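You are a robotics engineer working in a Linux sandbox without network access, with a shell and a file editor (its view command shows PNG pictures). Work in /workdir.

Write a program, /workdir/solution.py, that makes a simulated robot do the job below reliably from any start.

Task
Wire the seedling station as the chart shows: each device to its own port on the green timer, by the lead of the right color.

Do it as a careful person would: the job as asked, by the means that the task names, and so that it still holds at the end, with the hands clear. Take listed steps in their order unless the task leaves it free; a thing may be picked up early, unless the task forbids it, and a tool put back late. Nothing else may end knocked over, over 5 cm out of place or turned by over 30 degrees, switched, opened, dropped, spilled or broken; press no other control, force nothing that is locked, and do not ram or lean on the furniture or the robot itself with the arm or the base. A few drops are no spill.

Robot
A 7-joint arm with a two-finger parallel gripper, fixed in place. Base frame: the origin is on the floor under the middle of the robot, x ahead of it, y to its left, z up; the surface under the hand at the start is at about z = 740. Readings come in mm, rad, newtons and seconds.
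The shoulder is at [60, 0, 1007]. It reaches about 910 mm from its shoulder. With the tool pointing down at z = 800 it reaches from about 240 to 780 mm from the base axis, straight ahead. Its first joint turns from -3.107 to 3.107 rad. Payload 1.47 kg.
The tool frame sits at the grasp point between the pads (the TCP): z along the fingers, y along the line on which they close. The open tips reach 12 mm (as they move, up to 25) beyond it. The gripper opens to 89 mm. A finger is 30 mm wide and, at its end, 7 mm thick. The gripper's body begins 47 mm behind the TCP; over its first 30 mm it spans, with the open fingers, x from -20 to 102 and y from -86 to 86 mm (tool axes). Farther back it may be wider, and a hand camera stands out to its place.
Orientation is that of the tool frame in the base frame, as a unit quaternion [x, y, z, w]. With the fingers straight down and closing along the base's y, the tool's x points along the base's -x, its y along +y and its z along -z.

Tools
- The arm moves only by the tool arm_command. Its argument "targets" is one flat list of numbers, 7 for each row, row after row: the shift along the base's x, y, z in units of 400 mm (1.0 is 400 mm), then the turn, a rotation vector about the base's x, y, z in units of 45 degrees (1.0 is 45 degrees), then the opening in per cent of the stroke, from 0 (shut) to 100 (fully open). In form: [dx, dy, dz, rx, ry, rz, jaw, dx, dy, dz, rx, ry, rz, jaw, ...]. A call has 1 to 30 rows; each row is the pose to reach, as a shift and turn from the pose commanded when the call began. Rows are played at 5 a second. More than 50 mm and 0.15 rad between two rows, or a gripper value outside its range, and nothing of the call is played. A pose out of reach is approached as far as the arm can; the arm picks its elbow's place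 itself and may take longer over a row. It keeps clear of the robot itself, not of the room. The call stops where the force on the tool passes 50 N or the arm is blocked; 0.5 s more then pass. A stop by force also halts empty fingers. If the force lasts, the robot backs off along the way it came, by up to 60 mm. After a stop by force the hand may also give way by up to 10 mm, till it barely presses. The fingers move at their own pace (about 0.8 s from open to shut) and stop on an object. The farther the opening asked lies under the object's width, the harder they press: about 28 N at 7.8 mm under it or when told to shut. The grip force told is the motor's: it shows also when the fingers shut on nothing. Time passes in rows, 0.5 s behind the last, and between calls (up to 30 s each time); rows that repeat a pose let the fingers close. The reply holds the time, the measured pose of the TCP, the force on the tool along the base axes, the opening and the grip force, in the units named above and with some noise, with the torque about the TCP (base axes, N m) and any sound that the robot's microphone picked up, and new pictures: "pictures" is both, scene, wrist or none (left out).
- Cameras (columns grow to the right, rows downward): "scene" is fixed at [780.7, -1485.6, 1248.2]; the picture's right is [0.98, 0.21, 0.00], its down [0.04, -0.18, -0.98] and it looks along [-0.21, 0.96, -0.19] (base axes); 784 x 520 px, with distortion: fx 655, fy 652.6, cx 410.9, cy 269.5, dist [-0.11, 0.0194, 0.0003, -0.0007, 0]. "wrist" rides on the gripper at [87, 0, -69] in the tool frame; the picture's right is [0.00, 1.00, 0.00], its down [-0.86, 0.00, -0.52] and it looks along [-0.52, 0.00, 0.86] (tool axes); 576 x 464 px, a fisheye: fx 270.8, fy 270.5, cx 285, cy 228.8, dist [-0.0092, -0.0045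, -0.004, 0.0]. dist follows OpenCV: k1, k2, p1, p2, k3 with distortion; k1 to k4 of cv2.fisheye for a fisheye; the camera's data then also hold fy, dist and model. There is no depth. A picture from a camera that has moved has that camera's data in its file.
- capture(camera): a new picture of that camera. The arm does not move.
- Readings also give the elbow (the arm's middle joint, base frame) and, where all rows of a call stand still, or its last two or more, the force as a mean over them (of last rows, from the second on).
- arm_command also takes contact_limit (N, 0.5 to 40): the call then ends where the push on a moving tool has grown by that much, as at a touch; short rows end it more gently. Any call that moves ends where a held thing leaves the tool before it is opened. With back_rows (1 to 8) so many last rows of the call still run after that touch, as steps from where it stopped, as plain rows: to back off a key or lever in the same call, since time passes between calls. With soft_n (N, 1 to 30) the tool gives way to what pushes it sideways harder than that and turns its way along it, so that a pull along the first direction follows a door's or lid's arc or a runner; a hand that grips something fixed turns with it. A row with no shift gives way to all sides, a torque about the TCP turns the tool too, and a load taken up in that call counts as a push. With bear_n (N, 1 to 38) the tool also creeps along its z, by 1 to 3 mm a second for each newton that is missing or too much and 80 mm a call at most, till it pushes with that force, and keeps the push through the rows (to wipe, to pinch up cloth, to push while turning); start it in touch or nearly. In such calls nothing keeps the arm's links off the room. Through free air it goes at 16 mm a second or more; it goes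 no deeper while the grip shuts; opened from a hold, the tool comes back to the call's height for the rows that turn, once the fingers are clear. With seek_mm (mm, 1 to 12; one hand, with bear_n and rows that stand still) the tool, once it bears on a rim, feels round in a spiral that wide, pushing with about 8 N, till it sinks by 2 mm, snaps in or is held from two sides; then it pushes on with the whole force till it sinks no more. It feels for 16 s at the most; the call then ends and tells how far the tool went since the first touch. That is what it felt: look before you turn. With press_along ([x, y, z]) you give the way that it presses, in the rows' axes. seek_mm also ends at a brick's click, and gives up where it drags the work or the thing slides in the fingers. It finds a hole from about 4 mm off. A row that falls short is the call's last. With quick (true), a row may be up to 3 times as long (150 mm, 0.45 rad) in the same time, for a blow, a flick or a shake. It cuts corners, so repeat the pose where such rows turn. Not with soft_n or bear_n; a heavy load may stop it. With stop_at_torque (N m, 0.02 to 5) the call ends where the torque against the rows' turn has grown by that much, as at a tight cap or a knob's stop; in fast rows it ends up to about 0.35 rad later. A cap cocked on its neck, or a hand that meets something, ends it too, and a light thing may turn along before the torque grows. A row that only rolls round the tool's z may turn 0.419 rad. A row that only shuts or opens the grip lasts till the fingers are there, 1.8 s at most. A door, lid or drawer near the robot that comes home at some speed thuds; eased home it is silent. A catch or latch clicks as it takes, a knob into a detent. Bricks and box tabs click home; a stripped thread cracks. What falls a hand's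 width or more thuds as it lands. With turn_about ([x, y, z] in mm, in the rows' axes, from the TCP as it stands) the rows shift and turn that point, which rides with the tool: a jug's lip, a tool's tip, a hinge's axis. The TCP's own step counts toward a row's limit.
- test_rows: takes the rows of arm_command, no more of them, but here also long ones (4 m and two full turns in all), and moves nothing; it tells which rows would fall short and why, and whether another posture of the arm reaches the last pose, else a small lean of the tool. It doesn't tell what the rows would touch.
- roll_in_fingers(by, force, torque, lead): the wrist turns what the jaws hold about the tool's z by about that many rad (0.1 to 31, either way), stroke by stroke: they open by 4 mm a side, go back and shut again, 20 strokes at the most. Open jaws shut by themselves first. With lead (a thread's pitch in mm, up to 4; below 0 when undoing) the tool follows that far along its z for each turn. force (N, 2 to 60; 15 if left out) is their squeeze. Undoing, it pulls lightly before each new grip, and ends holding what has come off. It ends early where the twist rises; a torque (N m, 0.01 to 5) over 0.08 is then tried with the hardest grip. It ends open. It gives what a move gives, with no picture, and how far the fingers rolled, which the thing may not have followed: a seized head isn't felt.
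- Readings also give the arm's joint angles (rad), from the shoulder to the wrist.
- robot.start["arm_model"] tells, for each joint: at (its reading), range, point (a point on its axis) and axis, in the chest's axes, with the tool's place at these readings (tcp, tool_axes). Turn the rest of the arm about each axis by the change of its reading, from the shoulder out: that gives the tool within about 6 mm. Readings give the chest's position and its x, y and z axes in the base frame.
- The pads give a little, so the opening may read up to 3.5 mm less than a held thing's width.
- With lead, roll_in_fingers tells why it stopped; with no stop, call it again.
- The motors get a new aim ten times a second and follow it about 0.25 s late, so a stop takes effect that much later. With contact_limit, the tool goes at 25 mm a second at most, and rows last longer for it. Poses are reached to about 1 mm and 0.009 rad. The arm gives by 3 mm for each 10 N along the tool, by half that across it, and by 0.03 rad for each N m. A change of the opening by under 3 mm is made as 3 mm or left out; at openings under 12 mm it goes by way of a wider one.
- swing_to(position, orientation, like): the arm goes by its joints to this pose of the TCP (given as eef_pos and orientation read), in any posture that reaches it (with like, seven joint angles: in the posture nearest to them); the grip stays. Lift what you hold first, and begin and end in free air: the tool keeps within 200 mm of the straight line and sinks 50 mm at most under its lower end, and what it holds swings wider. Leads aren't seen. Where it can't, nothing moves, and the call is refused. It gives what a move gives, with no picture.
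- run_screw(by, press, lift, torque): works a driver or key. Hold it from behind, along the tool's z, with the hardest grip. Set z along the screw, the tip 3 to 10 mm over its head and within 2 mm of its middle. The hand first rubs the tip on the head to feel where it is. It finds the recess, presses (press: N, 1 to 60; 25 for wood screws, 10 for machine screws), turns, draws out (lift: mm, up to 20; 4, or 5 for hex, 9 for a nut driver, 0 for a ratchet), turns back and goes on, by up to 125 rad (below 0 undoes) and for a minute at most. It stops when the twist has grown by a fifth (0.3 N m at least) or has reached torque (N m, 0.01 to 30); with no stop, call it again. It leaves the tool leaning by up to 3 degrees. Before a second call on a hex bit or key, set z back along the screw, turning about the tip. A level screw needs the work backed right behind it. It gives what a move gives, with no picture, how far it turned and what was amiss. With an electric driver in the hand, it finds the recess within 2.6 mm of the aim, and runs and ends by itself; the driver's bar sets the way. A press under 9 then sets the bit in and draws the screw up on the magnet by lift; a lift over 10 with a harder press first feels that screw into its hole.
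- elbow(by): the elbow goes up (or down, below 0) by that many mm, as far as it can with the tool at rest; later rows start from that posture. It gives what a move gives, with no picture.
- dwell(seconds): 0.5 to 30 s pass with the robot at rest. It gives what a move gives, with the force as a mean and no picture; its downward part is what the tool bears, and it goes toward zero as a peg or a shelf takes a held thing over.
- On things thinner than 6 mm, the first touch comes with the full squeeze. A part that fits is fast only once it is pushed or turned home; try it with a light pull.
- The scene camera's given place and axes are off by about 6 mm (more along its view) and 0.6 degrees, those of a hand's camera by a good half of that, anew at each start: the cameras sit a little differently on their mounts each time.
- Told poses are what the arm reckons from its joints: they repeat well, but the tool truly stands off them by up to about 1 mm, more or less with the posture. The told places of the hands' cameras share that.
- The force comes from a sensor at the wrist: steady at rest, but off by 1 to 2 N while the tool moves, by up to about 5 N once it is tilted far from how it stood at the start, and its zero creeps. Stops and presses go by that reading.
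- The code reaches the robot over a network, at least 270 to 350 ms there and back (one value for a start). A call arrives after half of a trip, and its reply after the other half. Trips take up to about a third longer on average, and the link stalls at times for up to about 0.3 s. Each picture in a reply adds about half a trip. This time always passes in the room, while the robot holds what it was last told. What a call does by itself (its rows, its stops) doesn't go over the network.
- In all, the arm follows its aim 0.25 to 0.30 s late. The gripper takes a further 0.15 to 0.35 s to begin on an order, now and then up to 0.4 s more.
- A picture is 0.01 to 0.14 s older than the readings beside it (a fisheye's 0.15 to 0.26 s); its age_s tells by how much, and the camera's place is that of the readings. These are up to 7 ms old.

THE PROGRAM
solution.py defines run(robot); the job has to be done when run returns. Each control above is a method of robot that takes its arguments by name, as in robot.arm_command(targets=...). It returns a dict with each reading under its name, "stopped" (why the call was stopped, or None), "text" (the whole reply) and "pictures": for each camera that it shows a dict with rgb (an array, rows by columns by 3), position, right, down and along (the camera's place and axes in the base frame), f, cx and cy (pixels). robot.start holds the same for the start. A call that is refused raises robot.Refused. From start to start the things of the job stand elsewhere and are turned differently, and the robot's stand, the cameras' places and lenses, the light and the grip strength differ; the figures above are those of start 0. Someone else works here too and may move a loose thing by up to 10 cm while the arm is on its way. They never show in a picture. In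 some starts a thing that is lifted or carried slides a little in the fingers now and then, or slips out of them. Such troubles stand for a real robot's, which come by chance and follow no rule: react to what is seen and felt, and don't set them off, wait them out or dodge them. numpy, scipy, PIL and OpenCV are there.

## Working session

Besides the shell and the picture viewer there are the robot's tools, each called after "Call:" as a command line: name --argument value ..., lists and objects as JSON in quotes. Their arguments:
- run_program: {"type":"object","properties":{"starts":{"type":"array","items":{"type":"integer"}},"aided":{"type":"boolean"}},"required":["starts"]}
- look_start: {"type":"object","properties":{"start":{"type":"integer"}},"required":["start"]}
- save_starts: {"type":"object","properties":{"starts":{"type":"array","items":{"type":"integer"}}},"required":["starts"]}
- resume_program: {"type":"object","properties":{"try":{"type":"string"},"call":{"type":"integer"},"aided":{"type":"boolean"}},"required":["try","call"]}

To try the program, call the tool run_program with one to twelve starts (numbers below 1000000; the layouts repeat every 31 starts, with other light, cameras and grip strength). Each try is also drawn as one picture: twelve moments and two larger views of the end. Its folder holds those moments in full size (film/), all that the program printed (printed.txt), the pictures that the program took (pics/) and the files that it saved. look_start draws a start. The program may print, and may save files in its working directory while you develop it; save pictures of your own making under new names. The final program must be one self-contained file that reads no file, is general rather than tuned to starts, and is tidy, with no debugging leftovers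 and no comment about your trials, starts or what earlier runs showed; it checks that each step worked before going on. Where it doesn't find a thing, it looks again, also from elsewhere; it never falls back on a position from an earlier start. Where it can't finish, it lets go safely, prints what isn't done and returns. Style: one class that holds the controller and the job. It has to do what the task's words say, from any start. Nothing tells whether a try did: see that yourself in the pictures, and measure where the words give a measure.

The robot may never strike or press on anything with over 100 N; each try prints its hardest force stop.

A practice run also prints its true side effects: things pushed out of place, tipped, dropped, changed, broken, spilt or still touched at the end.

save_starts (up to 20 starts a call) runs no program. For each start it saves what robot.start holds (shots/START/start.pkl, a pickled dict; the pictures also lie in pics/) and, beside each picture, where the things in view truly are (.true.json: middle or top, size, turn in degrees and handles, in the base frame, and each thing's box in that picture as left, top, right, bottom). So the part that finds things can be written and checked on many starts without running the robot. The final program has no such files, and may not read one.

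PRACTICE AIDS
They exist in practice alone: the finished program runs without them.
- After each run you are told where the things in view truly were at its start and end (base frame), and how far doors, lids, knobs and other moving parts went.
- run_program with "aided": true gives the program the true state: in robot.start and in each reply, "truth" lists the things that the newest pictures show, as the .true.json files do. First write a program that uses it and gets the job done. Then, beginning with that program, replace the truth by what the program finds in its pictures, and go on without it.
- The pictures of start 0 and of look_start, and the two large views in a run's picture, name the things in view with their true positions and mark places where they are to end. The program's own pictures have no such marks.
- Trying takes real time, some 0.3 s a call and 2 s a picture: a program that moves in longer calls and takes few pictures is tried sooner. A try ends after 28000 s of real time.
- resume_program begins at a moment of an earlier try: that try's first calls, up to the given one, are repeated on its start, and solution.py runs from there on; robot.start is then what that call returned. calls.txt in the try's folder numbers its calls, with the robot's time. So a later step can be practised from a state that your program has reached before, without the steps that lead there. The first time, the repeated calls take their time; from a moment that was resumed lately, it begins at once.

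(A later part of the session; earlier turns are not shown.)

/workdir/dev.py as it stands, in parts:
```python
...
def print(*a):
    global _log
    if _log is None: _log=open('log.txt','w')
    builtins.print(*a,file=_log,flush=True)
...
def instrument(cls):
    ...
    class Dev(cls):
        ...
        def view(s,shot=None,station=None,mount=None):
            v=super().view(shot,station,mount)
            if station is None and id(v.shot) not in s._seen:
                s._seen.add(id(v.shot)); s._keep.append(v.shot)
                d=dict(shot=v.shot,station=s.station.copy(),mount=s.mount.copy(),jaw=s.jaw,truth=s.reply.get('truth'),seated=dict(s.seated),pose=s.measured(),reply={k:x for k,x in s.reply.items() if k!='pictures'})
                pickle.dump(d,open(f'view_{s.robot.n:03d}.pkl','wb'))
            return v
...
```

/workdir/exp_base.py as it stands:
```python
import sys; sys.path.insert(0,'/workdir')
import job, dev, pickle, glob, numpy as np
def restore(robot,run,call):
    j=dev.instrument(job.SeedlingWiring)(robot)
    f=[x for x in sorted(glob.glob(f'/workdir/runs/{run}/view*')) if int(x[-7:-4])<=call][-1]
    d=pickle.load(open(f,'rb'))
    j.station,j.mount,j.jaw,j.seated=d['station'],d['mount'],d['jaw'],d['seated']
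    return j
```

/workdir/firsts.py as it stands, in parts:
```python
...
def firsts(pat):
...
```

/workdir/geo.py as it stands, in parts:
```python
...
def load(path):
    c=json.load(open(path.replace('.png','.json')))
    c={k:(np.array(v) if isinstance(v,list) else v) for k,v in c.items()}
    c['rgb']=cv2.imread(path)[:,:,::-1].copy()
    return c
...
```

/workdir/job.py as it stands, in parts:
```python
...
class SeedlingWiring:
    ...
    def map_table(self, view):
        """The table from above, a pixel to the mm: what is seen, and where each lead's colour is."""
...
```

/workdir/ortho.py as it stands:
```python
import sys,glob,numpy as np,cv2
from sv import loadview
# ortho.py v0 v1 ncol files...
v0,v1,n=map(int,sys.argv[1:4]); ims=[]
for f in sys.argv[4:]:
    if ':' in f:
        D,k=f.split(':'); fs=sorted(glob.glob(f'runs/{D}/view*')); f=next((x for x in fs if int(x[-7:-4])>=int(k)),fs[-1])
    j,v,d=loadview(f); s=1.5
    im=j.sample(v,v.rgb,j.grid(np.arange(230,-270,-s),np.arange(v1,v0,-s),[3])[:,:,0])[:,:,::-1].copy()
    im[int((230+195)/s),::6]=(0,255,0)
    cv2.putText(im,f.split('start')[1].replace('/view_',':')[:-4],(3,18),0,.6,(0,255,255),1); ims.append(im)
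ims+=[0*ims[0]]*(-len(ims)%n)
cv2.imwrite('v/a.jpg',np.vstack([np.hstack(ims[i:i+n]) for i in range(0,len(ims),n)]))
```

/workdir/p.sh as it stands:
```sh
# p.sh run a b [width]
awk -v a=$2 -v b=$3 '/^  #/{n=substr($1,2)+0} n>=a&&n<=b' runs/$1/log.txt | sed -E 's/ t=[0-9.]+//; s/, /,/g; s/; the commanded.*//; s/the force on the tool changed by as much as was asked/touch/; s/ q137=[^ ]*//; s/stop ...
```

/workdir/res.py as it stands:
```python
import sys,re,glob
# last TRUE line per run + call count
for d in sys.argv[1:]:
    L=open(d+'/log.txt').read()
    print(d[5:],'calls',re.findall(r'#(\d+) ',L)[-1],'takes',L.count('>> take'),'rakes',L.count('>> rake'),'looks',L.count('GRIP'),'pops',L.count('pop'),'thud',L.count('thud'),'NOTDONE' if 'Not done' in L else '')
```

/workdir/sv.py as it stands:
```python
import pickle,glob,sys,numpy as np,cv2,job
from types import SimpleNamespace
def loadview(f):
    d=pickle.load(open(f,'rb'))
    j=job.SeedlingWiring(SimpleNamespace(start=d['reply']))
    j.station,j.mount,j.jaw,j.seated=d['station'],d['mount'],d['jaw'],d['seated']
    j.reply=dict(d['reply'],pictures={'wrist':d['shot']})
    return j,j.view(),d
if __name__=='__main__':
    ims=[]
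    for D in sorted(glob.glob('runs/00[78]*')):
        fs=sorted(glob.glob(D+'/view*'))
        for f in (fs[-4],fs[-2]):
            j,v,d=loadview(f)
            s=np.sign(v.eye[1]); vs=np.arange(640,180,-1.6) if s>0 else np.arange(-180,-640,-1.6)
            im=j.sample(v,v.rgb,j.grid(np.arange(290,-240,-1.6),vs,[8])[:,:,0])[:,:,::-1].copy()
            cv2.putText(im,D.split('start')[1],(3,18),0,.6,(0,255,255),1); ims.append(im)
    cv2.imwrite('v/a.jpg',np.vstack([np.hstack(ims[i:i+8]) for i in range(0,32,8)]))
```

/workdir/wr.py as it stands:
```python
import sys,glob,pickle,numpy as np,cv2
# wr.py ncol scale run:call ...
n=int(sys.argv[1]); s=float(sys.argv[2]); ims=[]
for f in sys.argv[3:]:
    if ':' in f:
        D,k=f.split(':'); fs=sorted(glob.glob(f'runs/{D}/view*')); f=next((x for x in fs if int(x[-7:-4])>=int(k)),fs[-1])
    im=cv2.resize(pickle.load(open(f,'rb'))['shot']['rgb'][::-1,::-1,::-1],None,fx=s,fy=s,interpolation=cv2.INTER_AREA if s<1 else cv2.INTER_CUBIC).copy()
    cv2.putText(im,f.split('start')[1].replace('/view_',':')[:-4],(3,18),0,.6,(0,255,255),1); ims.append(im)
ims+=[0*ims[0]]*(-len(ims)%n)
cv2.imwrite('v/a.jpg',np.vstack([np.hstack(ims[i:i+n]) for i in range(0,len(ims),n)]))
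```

```bash
cd /workdir; python res.py runs/024*; python br.py runs/024_start66 | cut -c1-200 | head -12; grep -E "TRUE|>> plug_in|<< plug_in" runs/024_start66/log.txt | python -c "
import sys,re
last=None;n=0
for l in sys.stdin:
    if 'TRUE' not in l: continue
    t=' '.join(x.rsplit('/',1)[0] for x in l.split('TRUE')[1].split() if x[0] in 'rb')
    if t!=last and int(l.split()[0][1:])>5: print(l.split()[0],t); n+=1
    last=t
    if n>10: break
"
```

```text
024_start38 calls 646 takes 10 rakes 0 looks 59 pops 3 thud 0 
024_start40 calls 407 takes 12 rakes 2 looks 34 pops 0 thud 0 
024_start41 calls 353 takes 12 rakes 2 looks 32 pops 0 thud 0 
024_start47 calls 1433 takes 62 rakes 4 looks 287 pops 3 thud 0 NOTDONE
024_start66 calls 307 takes 8 rakes 0 looks 52 pops 0 thud 0 NOTDONE
024_start69 calls 583 takes 12 rakes 0 looks 117 pops 2 thud 0 
024_start70 calls 363 takes 13 rakes 0 looks 26 pops 0 thud 0 
024_start71 calls 348 takes 12 rakes 2 looks 31 pops 0 thud 0 
024_start72 calls 337 takes 12 rakes 0 looks 25 pops 0 thud 0 
024_start74 calls 314 takes 9 rakes 1 looks 20 pops 0 thud 0 
024_start78 calls 495 takes 12 rakes 2 looks 68 pops 1 thud 0 
024_start90 calls 369 takes 13 rakes 0 looks 29 pops 0 thud 0 
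== runs/024_start66

#9 x2 (yellow,direct,[137,347,9,14,15,0],32,c3.0p[143,349,14],m0.84 s0.23)  plug_in=True
#47 x2 (yellow,direct,[-76,240,9,79,15,0],32,c0.8p[-75,246,79],m0.82 s0.21)  plug_in=True
#88 x2 (red,cord,[-14,-363,4,13,0,0],22,c9.2p[131,-335,9],m0.84 s0.14,149,to,[-150,-400,17]) 
#101 x2 (red,direct,[-3,-356,9,-5,15,0],32,c3.0p[2,-357,-5],m0.86 s0.25)  plug_in=True
#132 x2 (red,cord,[-60,-323,4,5,0,0],22,c7.1p[19,-303,13],m0.86 s0.22,83,to,[-100,-350,14]) 
#145 x2 (red,direct,[-29,-334,9,7,15,0],32,c0.2p[-23,-333,7],m0.87 s0.24)  plug_in=True
#197 x14 (white,direct,[-19,337,9,-1,15,0],32,c0.4p[-13,337,-1],m0.88 s0.24)  plug_in=True
#230 x2 (white,direct,[-19,380,9,22,15,0],32,c0.3p[-14,383,22],m0.84 s0.24)  plug_in=True
[-0.6 -0.4 -0.4 -0.6 -0.9 -0.2] inspect=True
[-0.5 -1.  -0.9 -0.6 -1.2 -0.5] inspect=True
#6 r[125,-285,8]/11 r[132,-333,8]/11 b[9,-440,8]/-23 b[-7,-480,8]/-26
#7 r[124,-287,8]/11 r[132,-335,8]/11 b[8,-441,8]/-23 b[-8,-481,8]/-26
#100 r[24,-315,8]/11 r[4,-358,8]/-5 b[-94,-378,8]/-125 b[-164,-410,9]/9
#117 r[18,-304,10]/-82 r[-35,-78,41]/-0 b[-95,-376,8]/29 b[-183,-412,8]/19
#131 r[18,-304,10]/-90 r[-16,-78,40]/-0 b[-95,-376,8]/52 b[-182,-408,8]/28
#144 r[-22,-333,8]/-172 r[-16,-78,40]/1 b[-121,-372,8]/-148 b[-185,-395,8]/28
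#161 r[-35,236,40]/180 r[-16,-78,40]/-1 b[-234,48,-212]/145 b[-199,81,-206]/146
#179 r[-16,237,39]/180 r[-16,-78,40]/-2 b[-225,54,-208]/143 b[-204,84,-204]/144
#214 r[-16,237,39]/-179 r[-16,-78,40]/-2 b[-225,54,-208]/143 b[-204,84,-204]/144
#229 r[-15,236,40]/-179 r[-16,-77,40]/-2 b[-225,54,-208]/143 b[-204,84,-204]/144
#246 r[-16,236,40]/-178 r[-16,-77,40]/-2 b[-225,54,-208]/143 b[-204,84,-204]/144
```

```bash
cd /workdir && python br.py runs/024_start47 | cut -c1-300 | sed -n 9,34p
```

```text
#124 x2 (red,cord,[-8,-324,7,37,10,0],22,c11.4p[134,-275,337],m0.69 s0.17,168,to,[-175,-375,36])  take=False
#133 x2 (red,cord,[-1,-319,9,36,20,0],22,c15.4p[134,-275,336],m0.70 s0.19,163,to,[-175,-375,36])  take=False
#143 x2 (red,direct,[-22,-464,9,310,15,0],32,c15.0p[-18,-469,310],m0.79 s0.18)  plug_in=True [#204 unplug [-46,-78,38,-0,15,-6]F[-0,0,0] w16.0 heard: pop] unplug=True plug_in=True hoist=
#246 x14 (redp[21,-358,9,428,0,0],26,c7.5p[21,-358,248],m0.83 s0.38,0,to,[0,-450,69]) 
#261 x2 (red,direct,[8,-428,8,261,10,0],32,c1.9p[7,-434,261],m0.81 s0.24)  [#270 plug_in [-69,-172,71,-61,10,0]F[1,-2,1] w16.0 stopped in row 4: touch] [#279 plug_in [-69,-158,169,-61,9,0]F[1,-1,-0] w16.0 stopped in row 3: touch] [#282 plug_in [-72,-200,215,-69,9,0]F[0,-0,-0] w16.0 stopped in row 3:
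#307 x8 (redp[-88,-254,5,282,0,0],26,c4.8p[-88,-254,282],m0.79 s0.16,0,to,[-100,-200,282]) 
#320 x3 (red,direct,[-67,-194,13,270,15,0],32,c4.4p[-67,-200,270],m0.75 s0.08)  [#327 plug_in [-69,-157,70,-84,15,-0]F[0,-2,1] w16.0 stopped in row 2: touch] [#335 plug_in [-69,-135,169,-85,15,0]F[1,-3,-1] w16.0 stopped in row 2: touch] [#338 plug_in [-70,-139,173,-85,15,0]F[2,-3,-1] w16.0 stopped i
#356 x6 (redp[-77,-203,9,278,0,0],26,c7.2p[-77,-203,278],m0.78 s0.06,0,to,[-100,-250,279]) 
#368 x2 (redp[-92,-249,9,315,0,0],38,c6.7p[-92,-249,290],m0.80 s0.17,0,to,[-75,-200,315]) 
#380 x2 (redp[-75,-186,9,283,0,0],26,c7.3p[-71,-204,283],m0.79 s0.14,0,to,[-100,-150,283])  [#386  [-91,-161,33,-77,1,0]F[0,-2,1] w16.0 stopped in row 2: touch]
#393 x2 (redp[-72,-217,5,267,0,0],26,c6.5p[-71,-199,267],m0.79 s0.17,0,to,[-100,-150,267])  [#398  [-82,-191,32,-93,0,-0]F[-0,-1,1] w16.0 stopped in row 2: touch]
#406 x2 (red,rake,[-51,-198,15,445,0,-30],0,c8.3p[-72,-196,265],m0.80 s0.13,0,to,[-121,-193,446])  rake=False
#414 x2 (redp[-78,-198,9,422,0,0],38,c7.8p[-78,-198,267],m0.80 s0.13,0,to,[-125,-200,63]) 
#431 x2 (blue,cord,[84,-398,4,339,0,0],22,c7.6p[170,-456,320],m0.83 s0.25,105,to,[0,-375,-11]) 
#447 x3 (bluep[82,-399,5,340,0,0],26,c6.9p[99,-405,340],m0.76 s0.28,0,to,[50,-425,-19]) 
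#459 x2 (blue,direct,[114,-384,9,334,15,0],32,c1.0p[119,-387,334],m0.83 s0.21)  plug_in=True
#491 x2 (blue,direct,[-90,-361,9,304,15,0],32,c0.3p[-87,-366,304],m0.84 s0.22)  plug_in=True
#533 x2 (whitep[143,414,11,347,18,6],26,c9.5p[143,414,347],m0.84 s0.18,0,to,[100,375,347]) 
#545 x2 (white,direct,[90,377,9,346,15,0],32,c0.3p[96,376,346],m0.84 s0.22)  plug_in=True
#575 x2 (white,direct,[94,420,9,35,15,0],32,c0.3p[98,424,35],m0.85 s0.20)  plug_in=True
[-0.9 -0.2 -3.9 -0.7 -1.8  1.  -0.8] inspect=True
#620 x8 (redp[-80,-210,10,272,6,0],26,c8.0p[-80,-210,272],m0.80 s0.11,0,to,[-100,-300,272])  [#625  [-83,-239,30,-87,6,0]F[2,2,0] w17.2 stopped in row 2: touch] [#626  [-82,-211,12,-89,6,0]F[1,-1,2] w17.2 stopped in row 3: the held thing left the tool]
#632 x2 (redp[-74,-192,9,263,0,0],26,c8.3p[-76,-210,263],m0.80 s0.14,0,to,[-100,-300,264])  [#638  [-88,-258,30,-95,-0,0]F[0,1,1] w16.0 stopped in row 2: touch]
#644 x2 (redp[-70,-224,11,268,0,18],26,c8.9p[-70,-224,268],m0.80 s0.11,0,to,[-100,-325,269])  [#649  [-82,-253,28,-91,-0,18]F[-0,0,1] w18.4 stopped in row 3: touch] [#661  [-119,-222,110,-153,-0,0]F[-0,0,1] w26.0 OOR joint 6, 7 at its end (1 is at the shoulder)] [#663  [-120,-220,110,-153,-0,0]F[-0,
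#671 x8 (redp[-68,-204,10,267,6,0],26,c9.4p[-69,-222,267],m0.79 s0.10,0,to,[-100,-200,268]) 
#684 x3 (redp[-87,-200,9,268,0,0],26,c8.7p[-88,-218,268],m0.77 s0.08,0,to,[-100,-275,268])  [#693  [-99,-272,43,-91,-0,-0]F[1,3,-0] w29.6 stopped in row 3: touch] [#695  [-98,-271,96,-91,-0,-0]F[1,1,-0] w9.6 stopped in row 6: touch]
```

```bash
cd /workdir && python wr.py 4 0.55 024_start47:87 024_start47:142 024_start47:180 024_start47:215 024_start47:232 024_start47:245 024_start47:300 024_start47:306 024_start47:1400 024_start66:87 024_start66:100 024_start66:144; sh p.sh 024_start47 204 232 150 | grep -v elbo | cut -c1-150
```

```text
#204 at=[-46.1,-78.4,38.6,-0.1,15.2,-6.1] F=[-0.1,0.1,0.8] w=16.0  heard: pop
<< unplug True
#205 at=[-69.9,-78.3,171.1,-21.3,14.9,0.0] F=[-0.1,-0.0,0.6] w=16.0  
#206 at=[-70.0,-78.1,314.7,-22.0,24.8,0.0] F=[-0.3,0.4,0.3] w=16.0  
#207 at=[-69.8,-78.3,459.4,-23.0,35.0,0.1] F=[-0.3,0.4,0.6] w=16.0  
#208 at=[-70.0,-77.7,604.4,-23.0,45.2,-0.1] F=[-0.3,0.7,0.5] w=16.0  
#209 at=[-46.6,-185.9,604.8,-40.7,44.8,0.1] F=[-0.2,0.8,0.7] w=16.0  
#210 at=[-23.8,-291.7,604.5,-51.3,45.2,0.0] F=[-0.4,0.8,0.8] w=16.0  
#211 at=[-32.0,-376.6,604.1,-56.4,44.9,-0.1] F=[-0.4,0.8,0.7] w=16.0  
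#212 at=[-3.2,-397.0,578.0,-57.0,45.2,0.1] F=[-0.1,0.9,0.9] w=16.0  
#213 at=[-0.8,-399.3,551.3,-60.6,45.0,0.1] F=[-0.4,0.6,0.8] w=16.0  
#214 at=[0.5,-399.8,523.8,-63.8,44.8,-0.1] F=[-0.4,0.8,0.8] w=16.0  
#215 at=[-22.9,-292.7,406.8,-58.6,35.0,-0.0] F=[-0.4,0.6,0.7] w=16.0  
#216 at=[-47.0,-186.0,288.2,-43.5,25.1,0.1] F=[-0.3,0.3,0.8] w=16.0  
#217 at=[-69.8,-77.4,170.1,-21.1,15.1,-0.3] F=[-0.6,0.3,0.8] w=16.0  
>> plug_in
#218 at=[-69.7,-77.6,170.3,-21.1,15.1,-0.3] F=[-0.5,0.3,0.9] w=16.0  
#219 at=[-69.7,-77.6,170.3,-21.1,15.1,-0.3] F=[-0.6,0.4,0.9] w=16.0  
#220 at=[-120.6,-76.4,69.6,-21.1,15.1,0.1] F=[-0.4,0.2,1.0] w=16.0  
#221 at=[-119.5,-77.5,69.8,-16.4,15.0,0.1] F=[-0.5,0.2,1.0] w=16.0  
#222 at=[-120.3,-76.3,69.6,-20.0,15.0,-0.4] F=[-0.3,0.3,0.7] w=16.0  
#223 at=[-120.0,-75.8,70.9,-25.9,15.0,0.5] F=[-0.4,0.4,0.7] w=16.0  
#224 at=[-120.0,-75.2,69.5,-31.2,15.1,-0.4] F=[-0.6,0.4,1.0] w=16.0  
#225 at=[-54.3,-74.2,69.2,0.1,15.1,-5.7] F=[-0.6,0.2,0.8] w=16.0  
#226 at=[-55.1,-75.3,68.9,0.0,14.8,-6.1] F=[-0.6,0.4,0.6] w=16.0  
#227 at=[-47.0,-78.1,39.9,-0.1,15.3,-5.8] F=[-0.8,0.4,1.1] w=16.0  
>> insert
#228 at=[-41.2,-77.7,39.5,-0.0,15.1,-6.4] F=[-0.7,0.3,1.1] w=16.0 PIC TRUE r[21,-362,12]/-113/79 r[-34,-78,40]/-180/90 y[-15,156,40]/0/90 y[-17,26,40]
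>> push_home
#229 at=[-30.6,-78.2,39.6,0.0,14.8,-5.7] F=[-0.3,-0.0,0.7] w=16.0  stopped in row 6: touch
#230 at=[-30.8,-78.2,39.6,0.0,14.8,-5.7] F=[-0.0,0.0,0.8] w=16.0  
#231 at=[-30.6,-78.3,39.7,0.1,14.6,-6.3] F=[-3.8,0.9,1.1] w=16.0  
#232 at=[-29.9,-78.2,39.6,0.0,14.8,-5.7] F=[-6.5,0.9,1.5] w=16.0  
```

View /workdir/v/a.jpg

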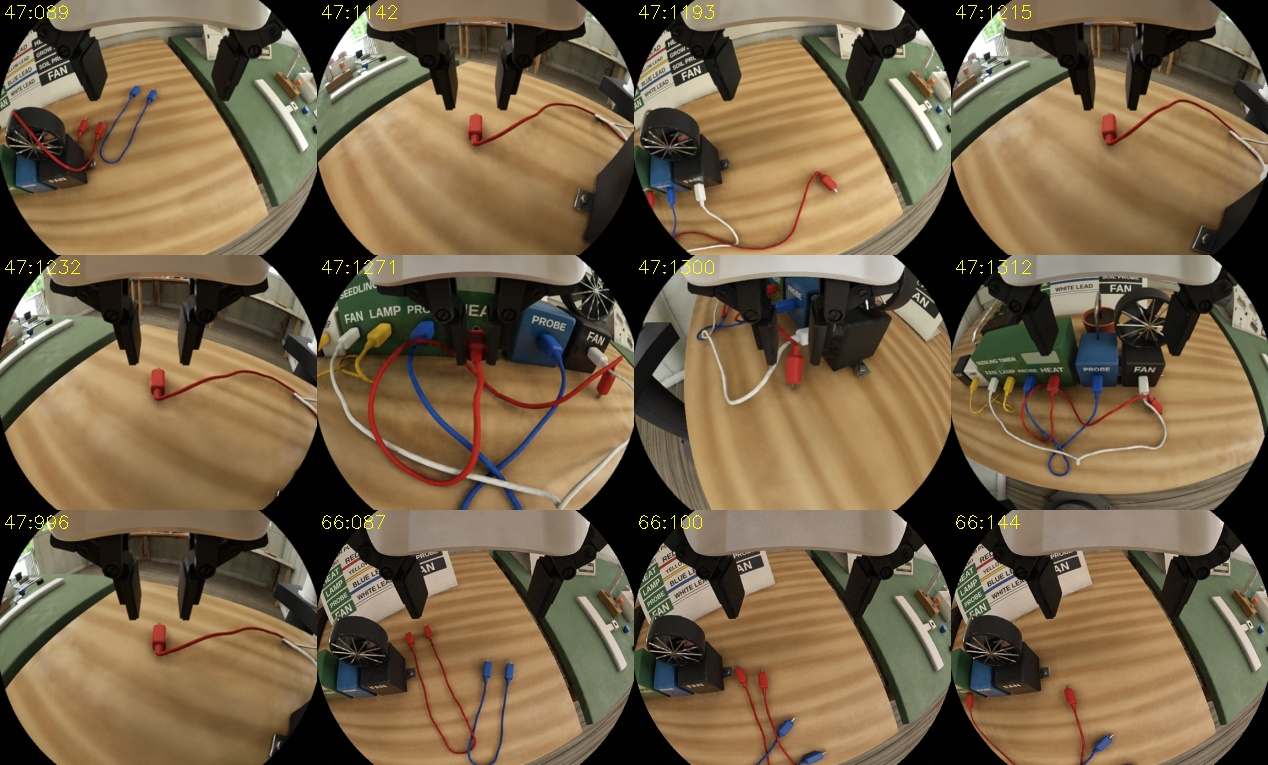

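```bash
cd /workdir && sed -i 's/view_{s.robot.n:03d}/view_{s.robot.n:04d}/' dev.py && for d in runs/02*; do for f in $d/view_???.pkl; do [ -f $f ] && mv $f ${f%_*}_0${f##*_}; done; done; sed -i 's/\[-7:-4\]/.split("_")[-1][:-4]/g' wr.py ortho.py exp_base.py; python wr.py 4 0.55 024_start47:142 024_start47:180 024_start47:228 024_start47:245 024_start47:260 024_start47:300 024_start47:306 024_start47:319; sh p.sh 024_start47 262 292 110 | grep -v elbo
```

```text
#262 at=[9.4,-424.4,33.5,-98.8,9.9,0.0] F=[-0.5,0.2,1.1] w=31.6  
#263 at=[9.0,-428.9,8.3,-98.4,10.0,0.1] F=[-1.0,-0.1,1.4] w=31.6  
#264 at=[9.1,-428.7,8.5,-98.4,10.0,0.1] F=[-0.5,0.4,1.1] w=16.0  
<< take True
>> plug_in
#265 at=[10.3,-417.9,69.1,-98.4,10.0,0.1] F=[-0.5,0.4,0.6] w=16.0  
#266 at=[10.3,-417.8,69.0,-98.4,10.0,0.1] F=[-0.7,0.4,0.6] w=16.0  
#267 at=[-69.8,-418.7,69.5,-98.5,10.3,0.0] F=[0.2,1.1,0.9] w=16.0  
#268 at=[-69.5,-254.3,70.3,-73.8,10.1,-0.1] F=[-0.4,0.1,1.1] w=16.0  
#270 at=[-69.5,-172.4,71.4,-61.5,10.5,0.1] F=[1.1,-2.4,1.3] w=16.0  stopped in row 4: touch
#271 at=[-70.3,-222.1,68.9,-69.1,9.5,-0.1] F=[-0.8,0.5,1.1] w=16.0  
#273 at=[-75.8,-206.9,169.1,-69.1,9.5,-0.1] F=[-0.4,0.1,0.5] w=16.0  
#275 at=[-75.9,-206.9,168.7,-69.1,9.5,-0.1] F=[-0.4,0.3,0.6] w=16.0  
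#277 at=[-70.9,-205.6,169.6,-69.0,9.5,-0.2] F=[-0.6,0.4,0.8] w=16.0  
#279 at=[-69.4,-158.9,169.0,-61.8,9.7,0.2] F=[1.2,-1.6,-0.6] w=16.0  stopped in row 3: touch
#280 at=[-71.3,-206.7,171.4,-69.0,9.3,-0.1] F=[-0.8,0.6,1.1] w=16.0  
#282 at=[-72.7,-200.5,215.3,-69.3,9.7,0.1] F=[0.2,-0.4,-0.3] w=16.0  stopped in row 3: touch
#283 at=[-72.2,-205.7,170.4,-68.7,8.9,-0.1] F=[-0.8,0.4,1.2] w=16.0  
>> lay_aside
#284 at=[-72.0,-205.8,170.9,-68.7,9.7,-0.1] F=[-0.6,0.5,1.0] w=16.0  
#285 at=[-72.1,-205.8,170.7,-68.7,9.6,-0.1] F=[-0.7,0.5,1.1] w=16.0 PIC TRUE r[-70,-212,170]/-69/90 r[-15,-79,
#287 at=[-72.1,-205.8,170.7,-68.7,9.6,-0.1] F=[-0.7,0.5,1.1] w=16.0  
#289 at=[-86.1,-227.9,170.6,-68.7,9.6,-0.1] F=[-0.4,0.6,1.2] w=16.0  
#291 at=[-100.1,-250.3,170.9,-68.7,9.6,-0.1] F=[-0.5,0.8,1.1] w=16.0  
>> set_down
#292 at=[-99.4,-250.1,8.8,-68.7,9.7,-0.1] F=[-0.4,0.2,1.4] w=16.0  
<< set_down 
<< lay_aside True
```

View /workdir/v/a.jpg

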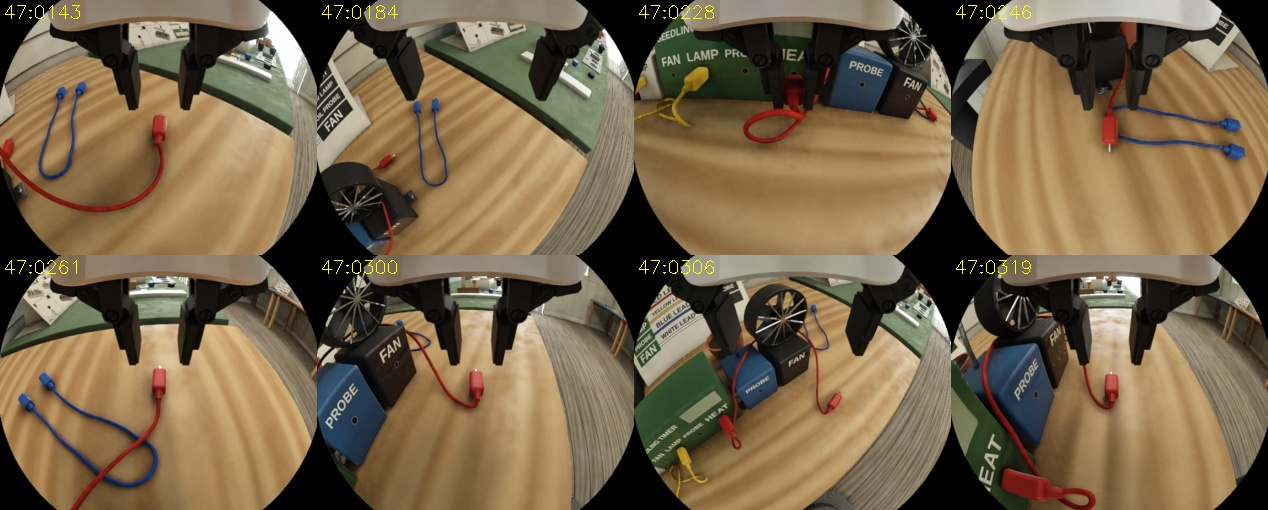

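```bash
cd /workdir && cat firsts.py; cat t11.py | head -30; python br.py runs/024_start47 | cut -c1-200 | sed -n 48,58p
```

```text
import glob,pickle,numpy as np
def firsts(pat):
    out=[]
    for D in sorted(glob.glob(pat)):
        got=set()
        for f in sorted(glob.glob(D+'/view*')):
            d=pickle.load(open(f,'rb')); p=d['pose']; s=np.sign(p[1])
            if abs(p[2]-190)<4 and abs(p[1])>350 and s not in got: got.add(s); out.append((D,f))
            if len(got)==2: break
    return out
import glob,numpy as np,cv2,re
from sv import loadview
from multiprocessing import Pool
def one(a):
    D,f=a
    j,v,d=loadview(f); T=j.map_table(v)
    pair=('yellow','white') if v.eye[1]>0 else ('blue','red')
    disc=cv2.getStructuringElement(cv2.MORPH_ELLIPSE,(11,11))
    ev=[]
    for lo,up in (pair,pair[::-1]):
        g=cv2.morphologyEx(T.colours[lo].astype(np.float32),cv2.MORPH_BLACKHAT,disc)
        ev.append(((g>0.5)&(T.colours[up]>0.5)).sum())
    s=np.sign(v.eye[1]); vs=np.arange(600,240,-1.) if s>0 else np.arange(-240,-600,-1.)
    im=j.sample(v,v.rgb,j.grid(np.arange(200,-200,-1.),vs,[2])[:,:,0])[:,:,::-1].copy()
    cv2.putText(im,f"{D.split('start')[1]} {pair[1][0]}top{ev[0]} {pair[0][0]}top{ev[1]}",(3,22),0,.7,(0,255,255),2)
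    return int(D.split('start')[1]),pair[0],ev,im
if __name__=='__main__':
    from firsts import firsts; jobs=firsts('runs/01[45]*')
    R=sorted(Pool(8).map(one,jobs),key=lambda r:(r[1],r[0]))
    for c in ('blue','yellow'): print(c,' '.join(f"{r[0]}:{r[2][0]}/{r[2][1]}" for r in R if r[1]==c))
    import pickle; pickle.dump(R,open('/tmp/R.pkl','wb'))
#1017 x6 (redp[-24,-480,9,210,0,0],26,c6.6p[-24,-480,30],m0.80 s0.07,0,to,[25,-450,210]) 
#1037 x6 (redp[23,-448,9,218,0,0],26,c6.7p[23,-448,38],m0.79 s0.06,0,to,[25,-400,218]) 
[-0.9  0.1 -1.2 -1.3  1.2 -0.6 -1.3] inspect=True
#1065 x9 (redp[22,-403,5,405,0,0],26,c4.8p[22,-403,225],m0.80 s0.29,0,to,[-25,-475,46]) 
#1086 x6 (redp[-19,-468,9,214,0,0],26,c6.6p[-19,-468,34],m0.79 s0.06,0,to,[0,-425,214]) 
#1106 x6 (redp[-0,-425,9,213,0,0],26,c6.7p[-0,-425,33],m0.79 s0.07,0,to,[0,-475,213]) 
#1126 x6 (redp[-0,-467,9,213,0,0],26,c6.6p[-0,-467,33],m0.78 s0.07,0,to,[25,-425,214]) 
#1146 x6 (redp[22,-427,9,211,0,0],26,c6.7p[22,-427,31],m0.80 s0.07,0,to,[-25,-425,211]) 
#1164 x6 (redp[-20,-429,9,217,0,0],26,c6.7p[-20,-429,37],m0.79 s0.08,0,to,[-25,-475,217]) 
#1178 x3 (redp[-41,-482,5,392,0,0],26,c5.9p[-25,-472,212],m0.79 s0.28,0,to,[-75,-475,33]) 
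#1203 x6 (redp[-52,-465,9,200,0,0],26,c6.6p[-52,-465,20],m0.79 s0.06,0,to,[-25,-425,201]) 
```

```bash
cd /workdir && sed -i "s/firsts('runs\/01\[45\]\*')/firsts('runs\/01[2-5]*')+firsts('runs\/02[04]*')/" t11.py && python t11.py >/dev/null && python - <<'EOF'
import pickle,cv2,numpy as np
R=pickle.load(open('/tmp/R.pkl','rb'))
d={}
for s,c,ev,im in R:
    if c=='blue' and s%31 not in d: d[s%31]=im
ims=[cv2.resize(d[k],None,fx=.44,fy=.44,interpolation=cv2.INTER_AREA) for k in sorted(d)]
print(sorted(d)); n=8; ims+=[0*ims[0]]*(-len(ims)%n)
cv2.imwrite('v/a.jpg',np.vstack([np.hstack(ims[i:i+n]) for i in range(0,len(ims),n)]),[1,92])
EOF
sh p.sh 024_start47 1081 1088 260 | grep -E "GRIP|TRUE" | sed 's/y\[.*//' | cut -c1-220
```

```text
[0, 1, 2, 3, 4, 5, 6, 7, 8, 9, 10, 11, 12, 13, 14, 15, 16, 17, 18, 19, 20, 21, 22, 23, 24, 25, 26, 27, 28, 29, 30]
#1082 at=[-5.2,-459.7,67.8,-143.8,14.7,0.1] F=[-0.5,0.2,1.3] w=32.4 PIC TRUE r[-24,-472,8]/35/90 r[-15,-79,40]/145/90 b[-16,-157,40]/0/91 b[-15,-26,40]/0/90 w[-16,-238,39]/1/92 w[-17,77,40]/1/91
GRIP red -> ('red','direct',[-25.0,-473.8,13.0,35.2,15.0,0.0],32.0,'cost 5.6','plug',[-20.1,-470.3,35.2],'m0.79 s0.07') cpu 0.0 [[-20.0,-470.0,35.0,0.79]]
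#1084 at=[-37.7,-482.9,70.7,35.3,15.0,-0.2] F=[-0.5,0.3,1.3] w=32.4 PIC TRUE r[-24,-472,8]/35/90 r[-15,-79,40]/145/90 
GRIP red -> ('red','direct',[-17.8,-467.6,9.4,214.9,15.0,0.0],32.0,'cost 6.4','plug',[-22.7,-471.0,214.9],'m0.77 s0.30') cpu 0.0 [[-23.0,-471.0,215.0,0.77]]
#1086 at=[-4.4,-457.6,66.7,-145.0,15.0,0.0] F=[-0.5,0.3,1.5] w=32.4 PIC TRUE r[-24,-472,8]/35/90 r[-15,-79,40]/145/90 b[-16,-157,40]/0/91 b[-15,-26,40]/0/90 w[-16,-238,39]/1/92 w[-17,77,40]/1/91
GRIP red -> ('red','plug',[-19.1,-468.4,9.0,214.3,0.0,0.0],26.0,'cost 6.6','plug',[-19.1,-468.4,34.3],'m0.79 s0.06',0,'to',[0.0,-425.0,214.0]) cpu 0.2 [[-19.0,-468.0,34.0,0.79]]
```

View /workdir/v/a.jpg

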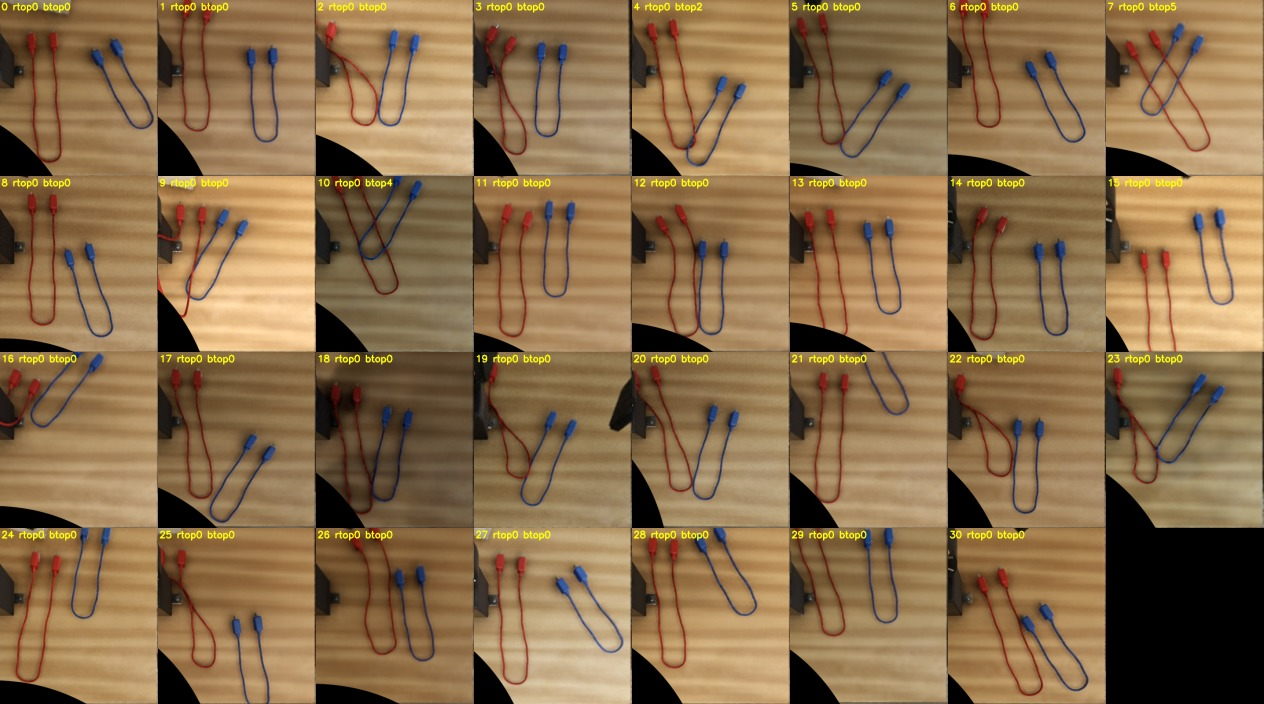

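```bash
cd /workdir && cat > t13.py <<'EOF'
import glob,numpy as np,cv2
from sv import loadview
from scipy.spatial.distance import cdist
from multiprocessing import Pool
def depth(a,b):
    if min(len(a),len(b))<10: return -99
    a=a[cdist(a,b).min(1)<80]
    if len(a)<3: return -99
    hull=cv2.convexHull(a.astype(np.float32))
    return sorted(cv2.pointPolygonTest(hull,tuple(map(float,p)),True) for p in b)[-2]
def one(a):
    D,f=a
    j,v,d=loadview(f); T=j.map_table(v); C={}
    for name,mask in T.colours.items():
        cells,counts=np.unique(T.points[mask>0.6]//7,axis=0,return_counts=True); C[name]=7*cells[counts>8]+3.5
    p=('yellow','white') if v.eye[1]>0 else ('blue','red')
    return int(D.split('start')[1])%31,p[0],round(min(depth(C[p[0]],C[p[1]]),depth(C[p[1]],C[p[0]])))
if __name__=='__main__':
    from firsts import firsts; jobs=firsts('runs/01[2-5]*')+firsts('runs/02[04]*')
    R=Pool(8).map(one,jobs)
    for c in ('blue','yellow'): print(c,' '.join(f"{k}:{[r[2] for r in R if r[:2]==(k,c)]}".replace(' ','') for k in range(31)))
EOF
python t13.py
```

```text
blue 0:[-99] 1:[-99] 2:[0] 3:[-28] 4:[7,7,7,7] 5:[-7] 6:[-77,-75] 7:[29,29,29,29] 8:[-28,-28,-28] 9:[7,7,7,9] 10:[28,28,28,28,28] 11:[-35] 12:[0,0,0] 13:[-67] 14:[-99] 15:[-78] 16:[-10,-9,-9,-10] 17:[-14] 18:[0] 19:[0] 20:[-7] 21:[-49] 22:[0] 23:[0] 24:[-36] 25:[-47] 26:[-11,-7] 27:[-99] 28:[-38,-38,-42] 29:[-70,-70] 30:[-7]
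yellow 0:[14] 1:[-6] 2:[-10] 3:[-14] 4:[14,14,14,14] 5:[-63] 6:[-7,-5] 7:[-99,-99,-99,-99] 8:[30,31,30] 9:[-14,-14,-14,-14] 10:[-49,-49,-49,-50,-49] 11:[-66] 12:[-15,-14,-14] 13:[-70] 14:[-4] 15:[-17] 16:[-60,-60,-60,-63] 17:[-99] 18:[-104] 19:[7] 20:[7] 21:[-9] 22:[-65] 23:[-14] 24:[-42] 25:[-99] 26:[-99,-99] 27:[-25] 28:[32,31,32] 29:[-28,-28] 30:[-49]
```

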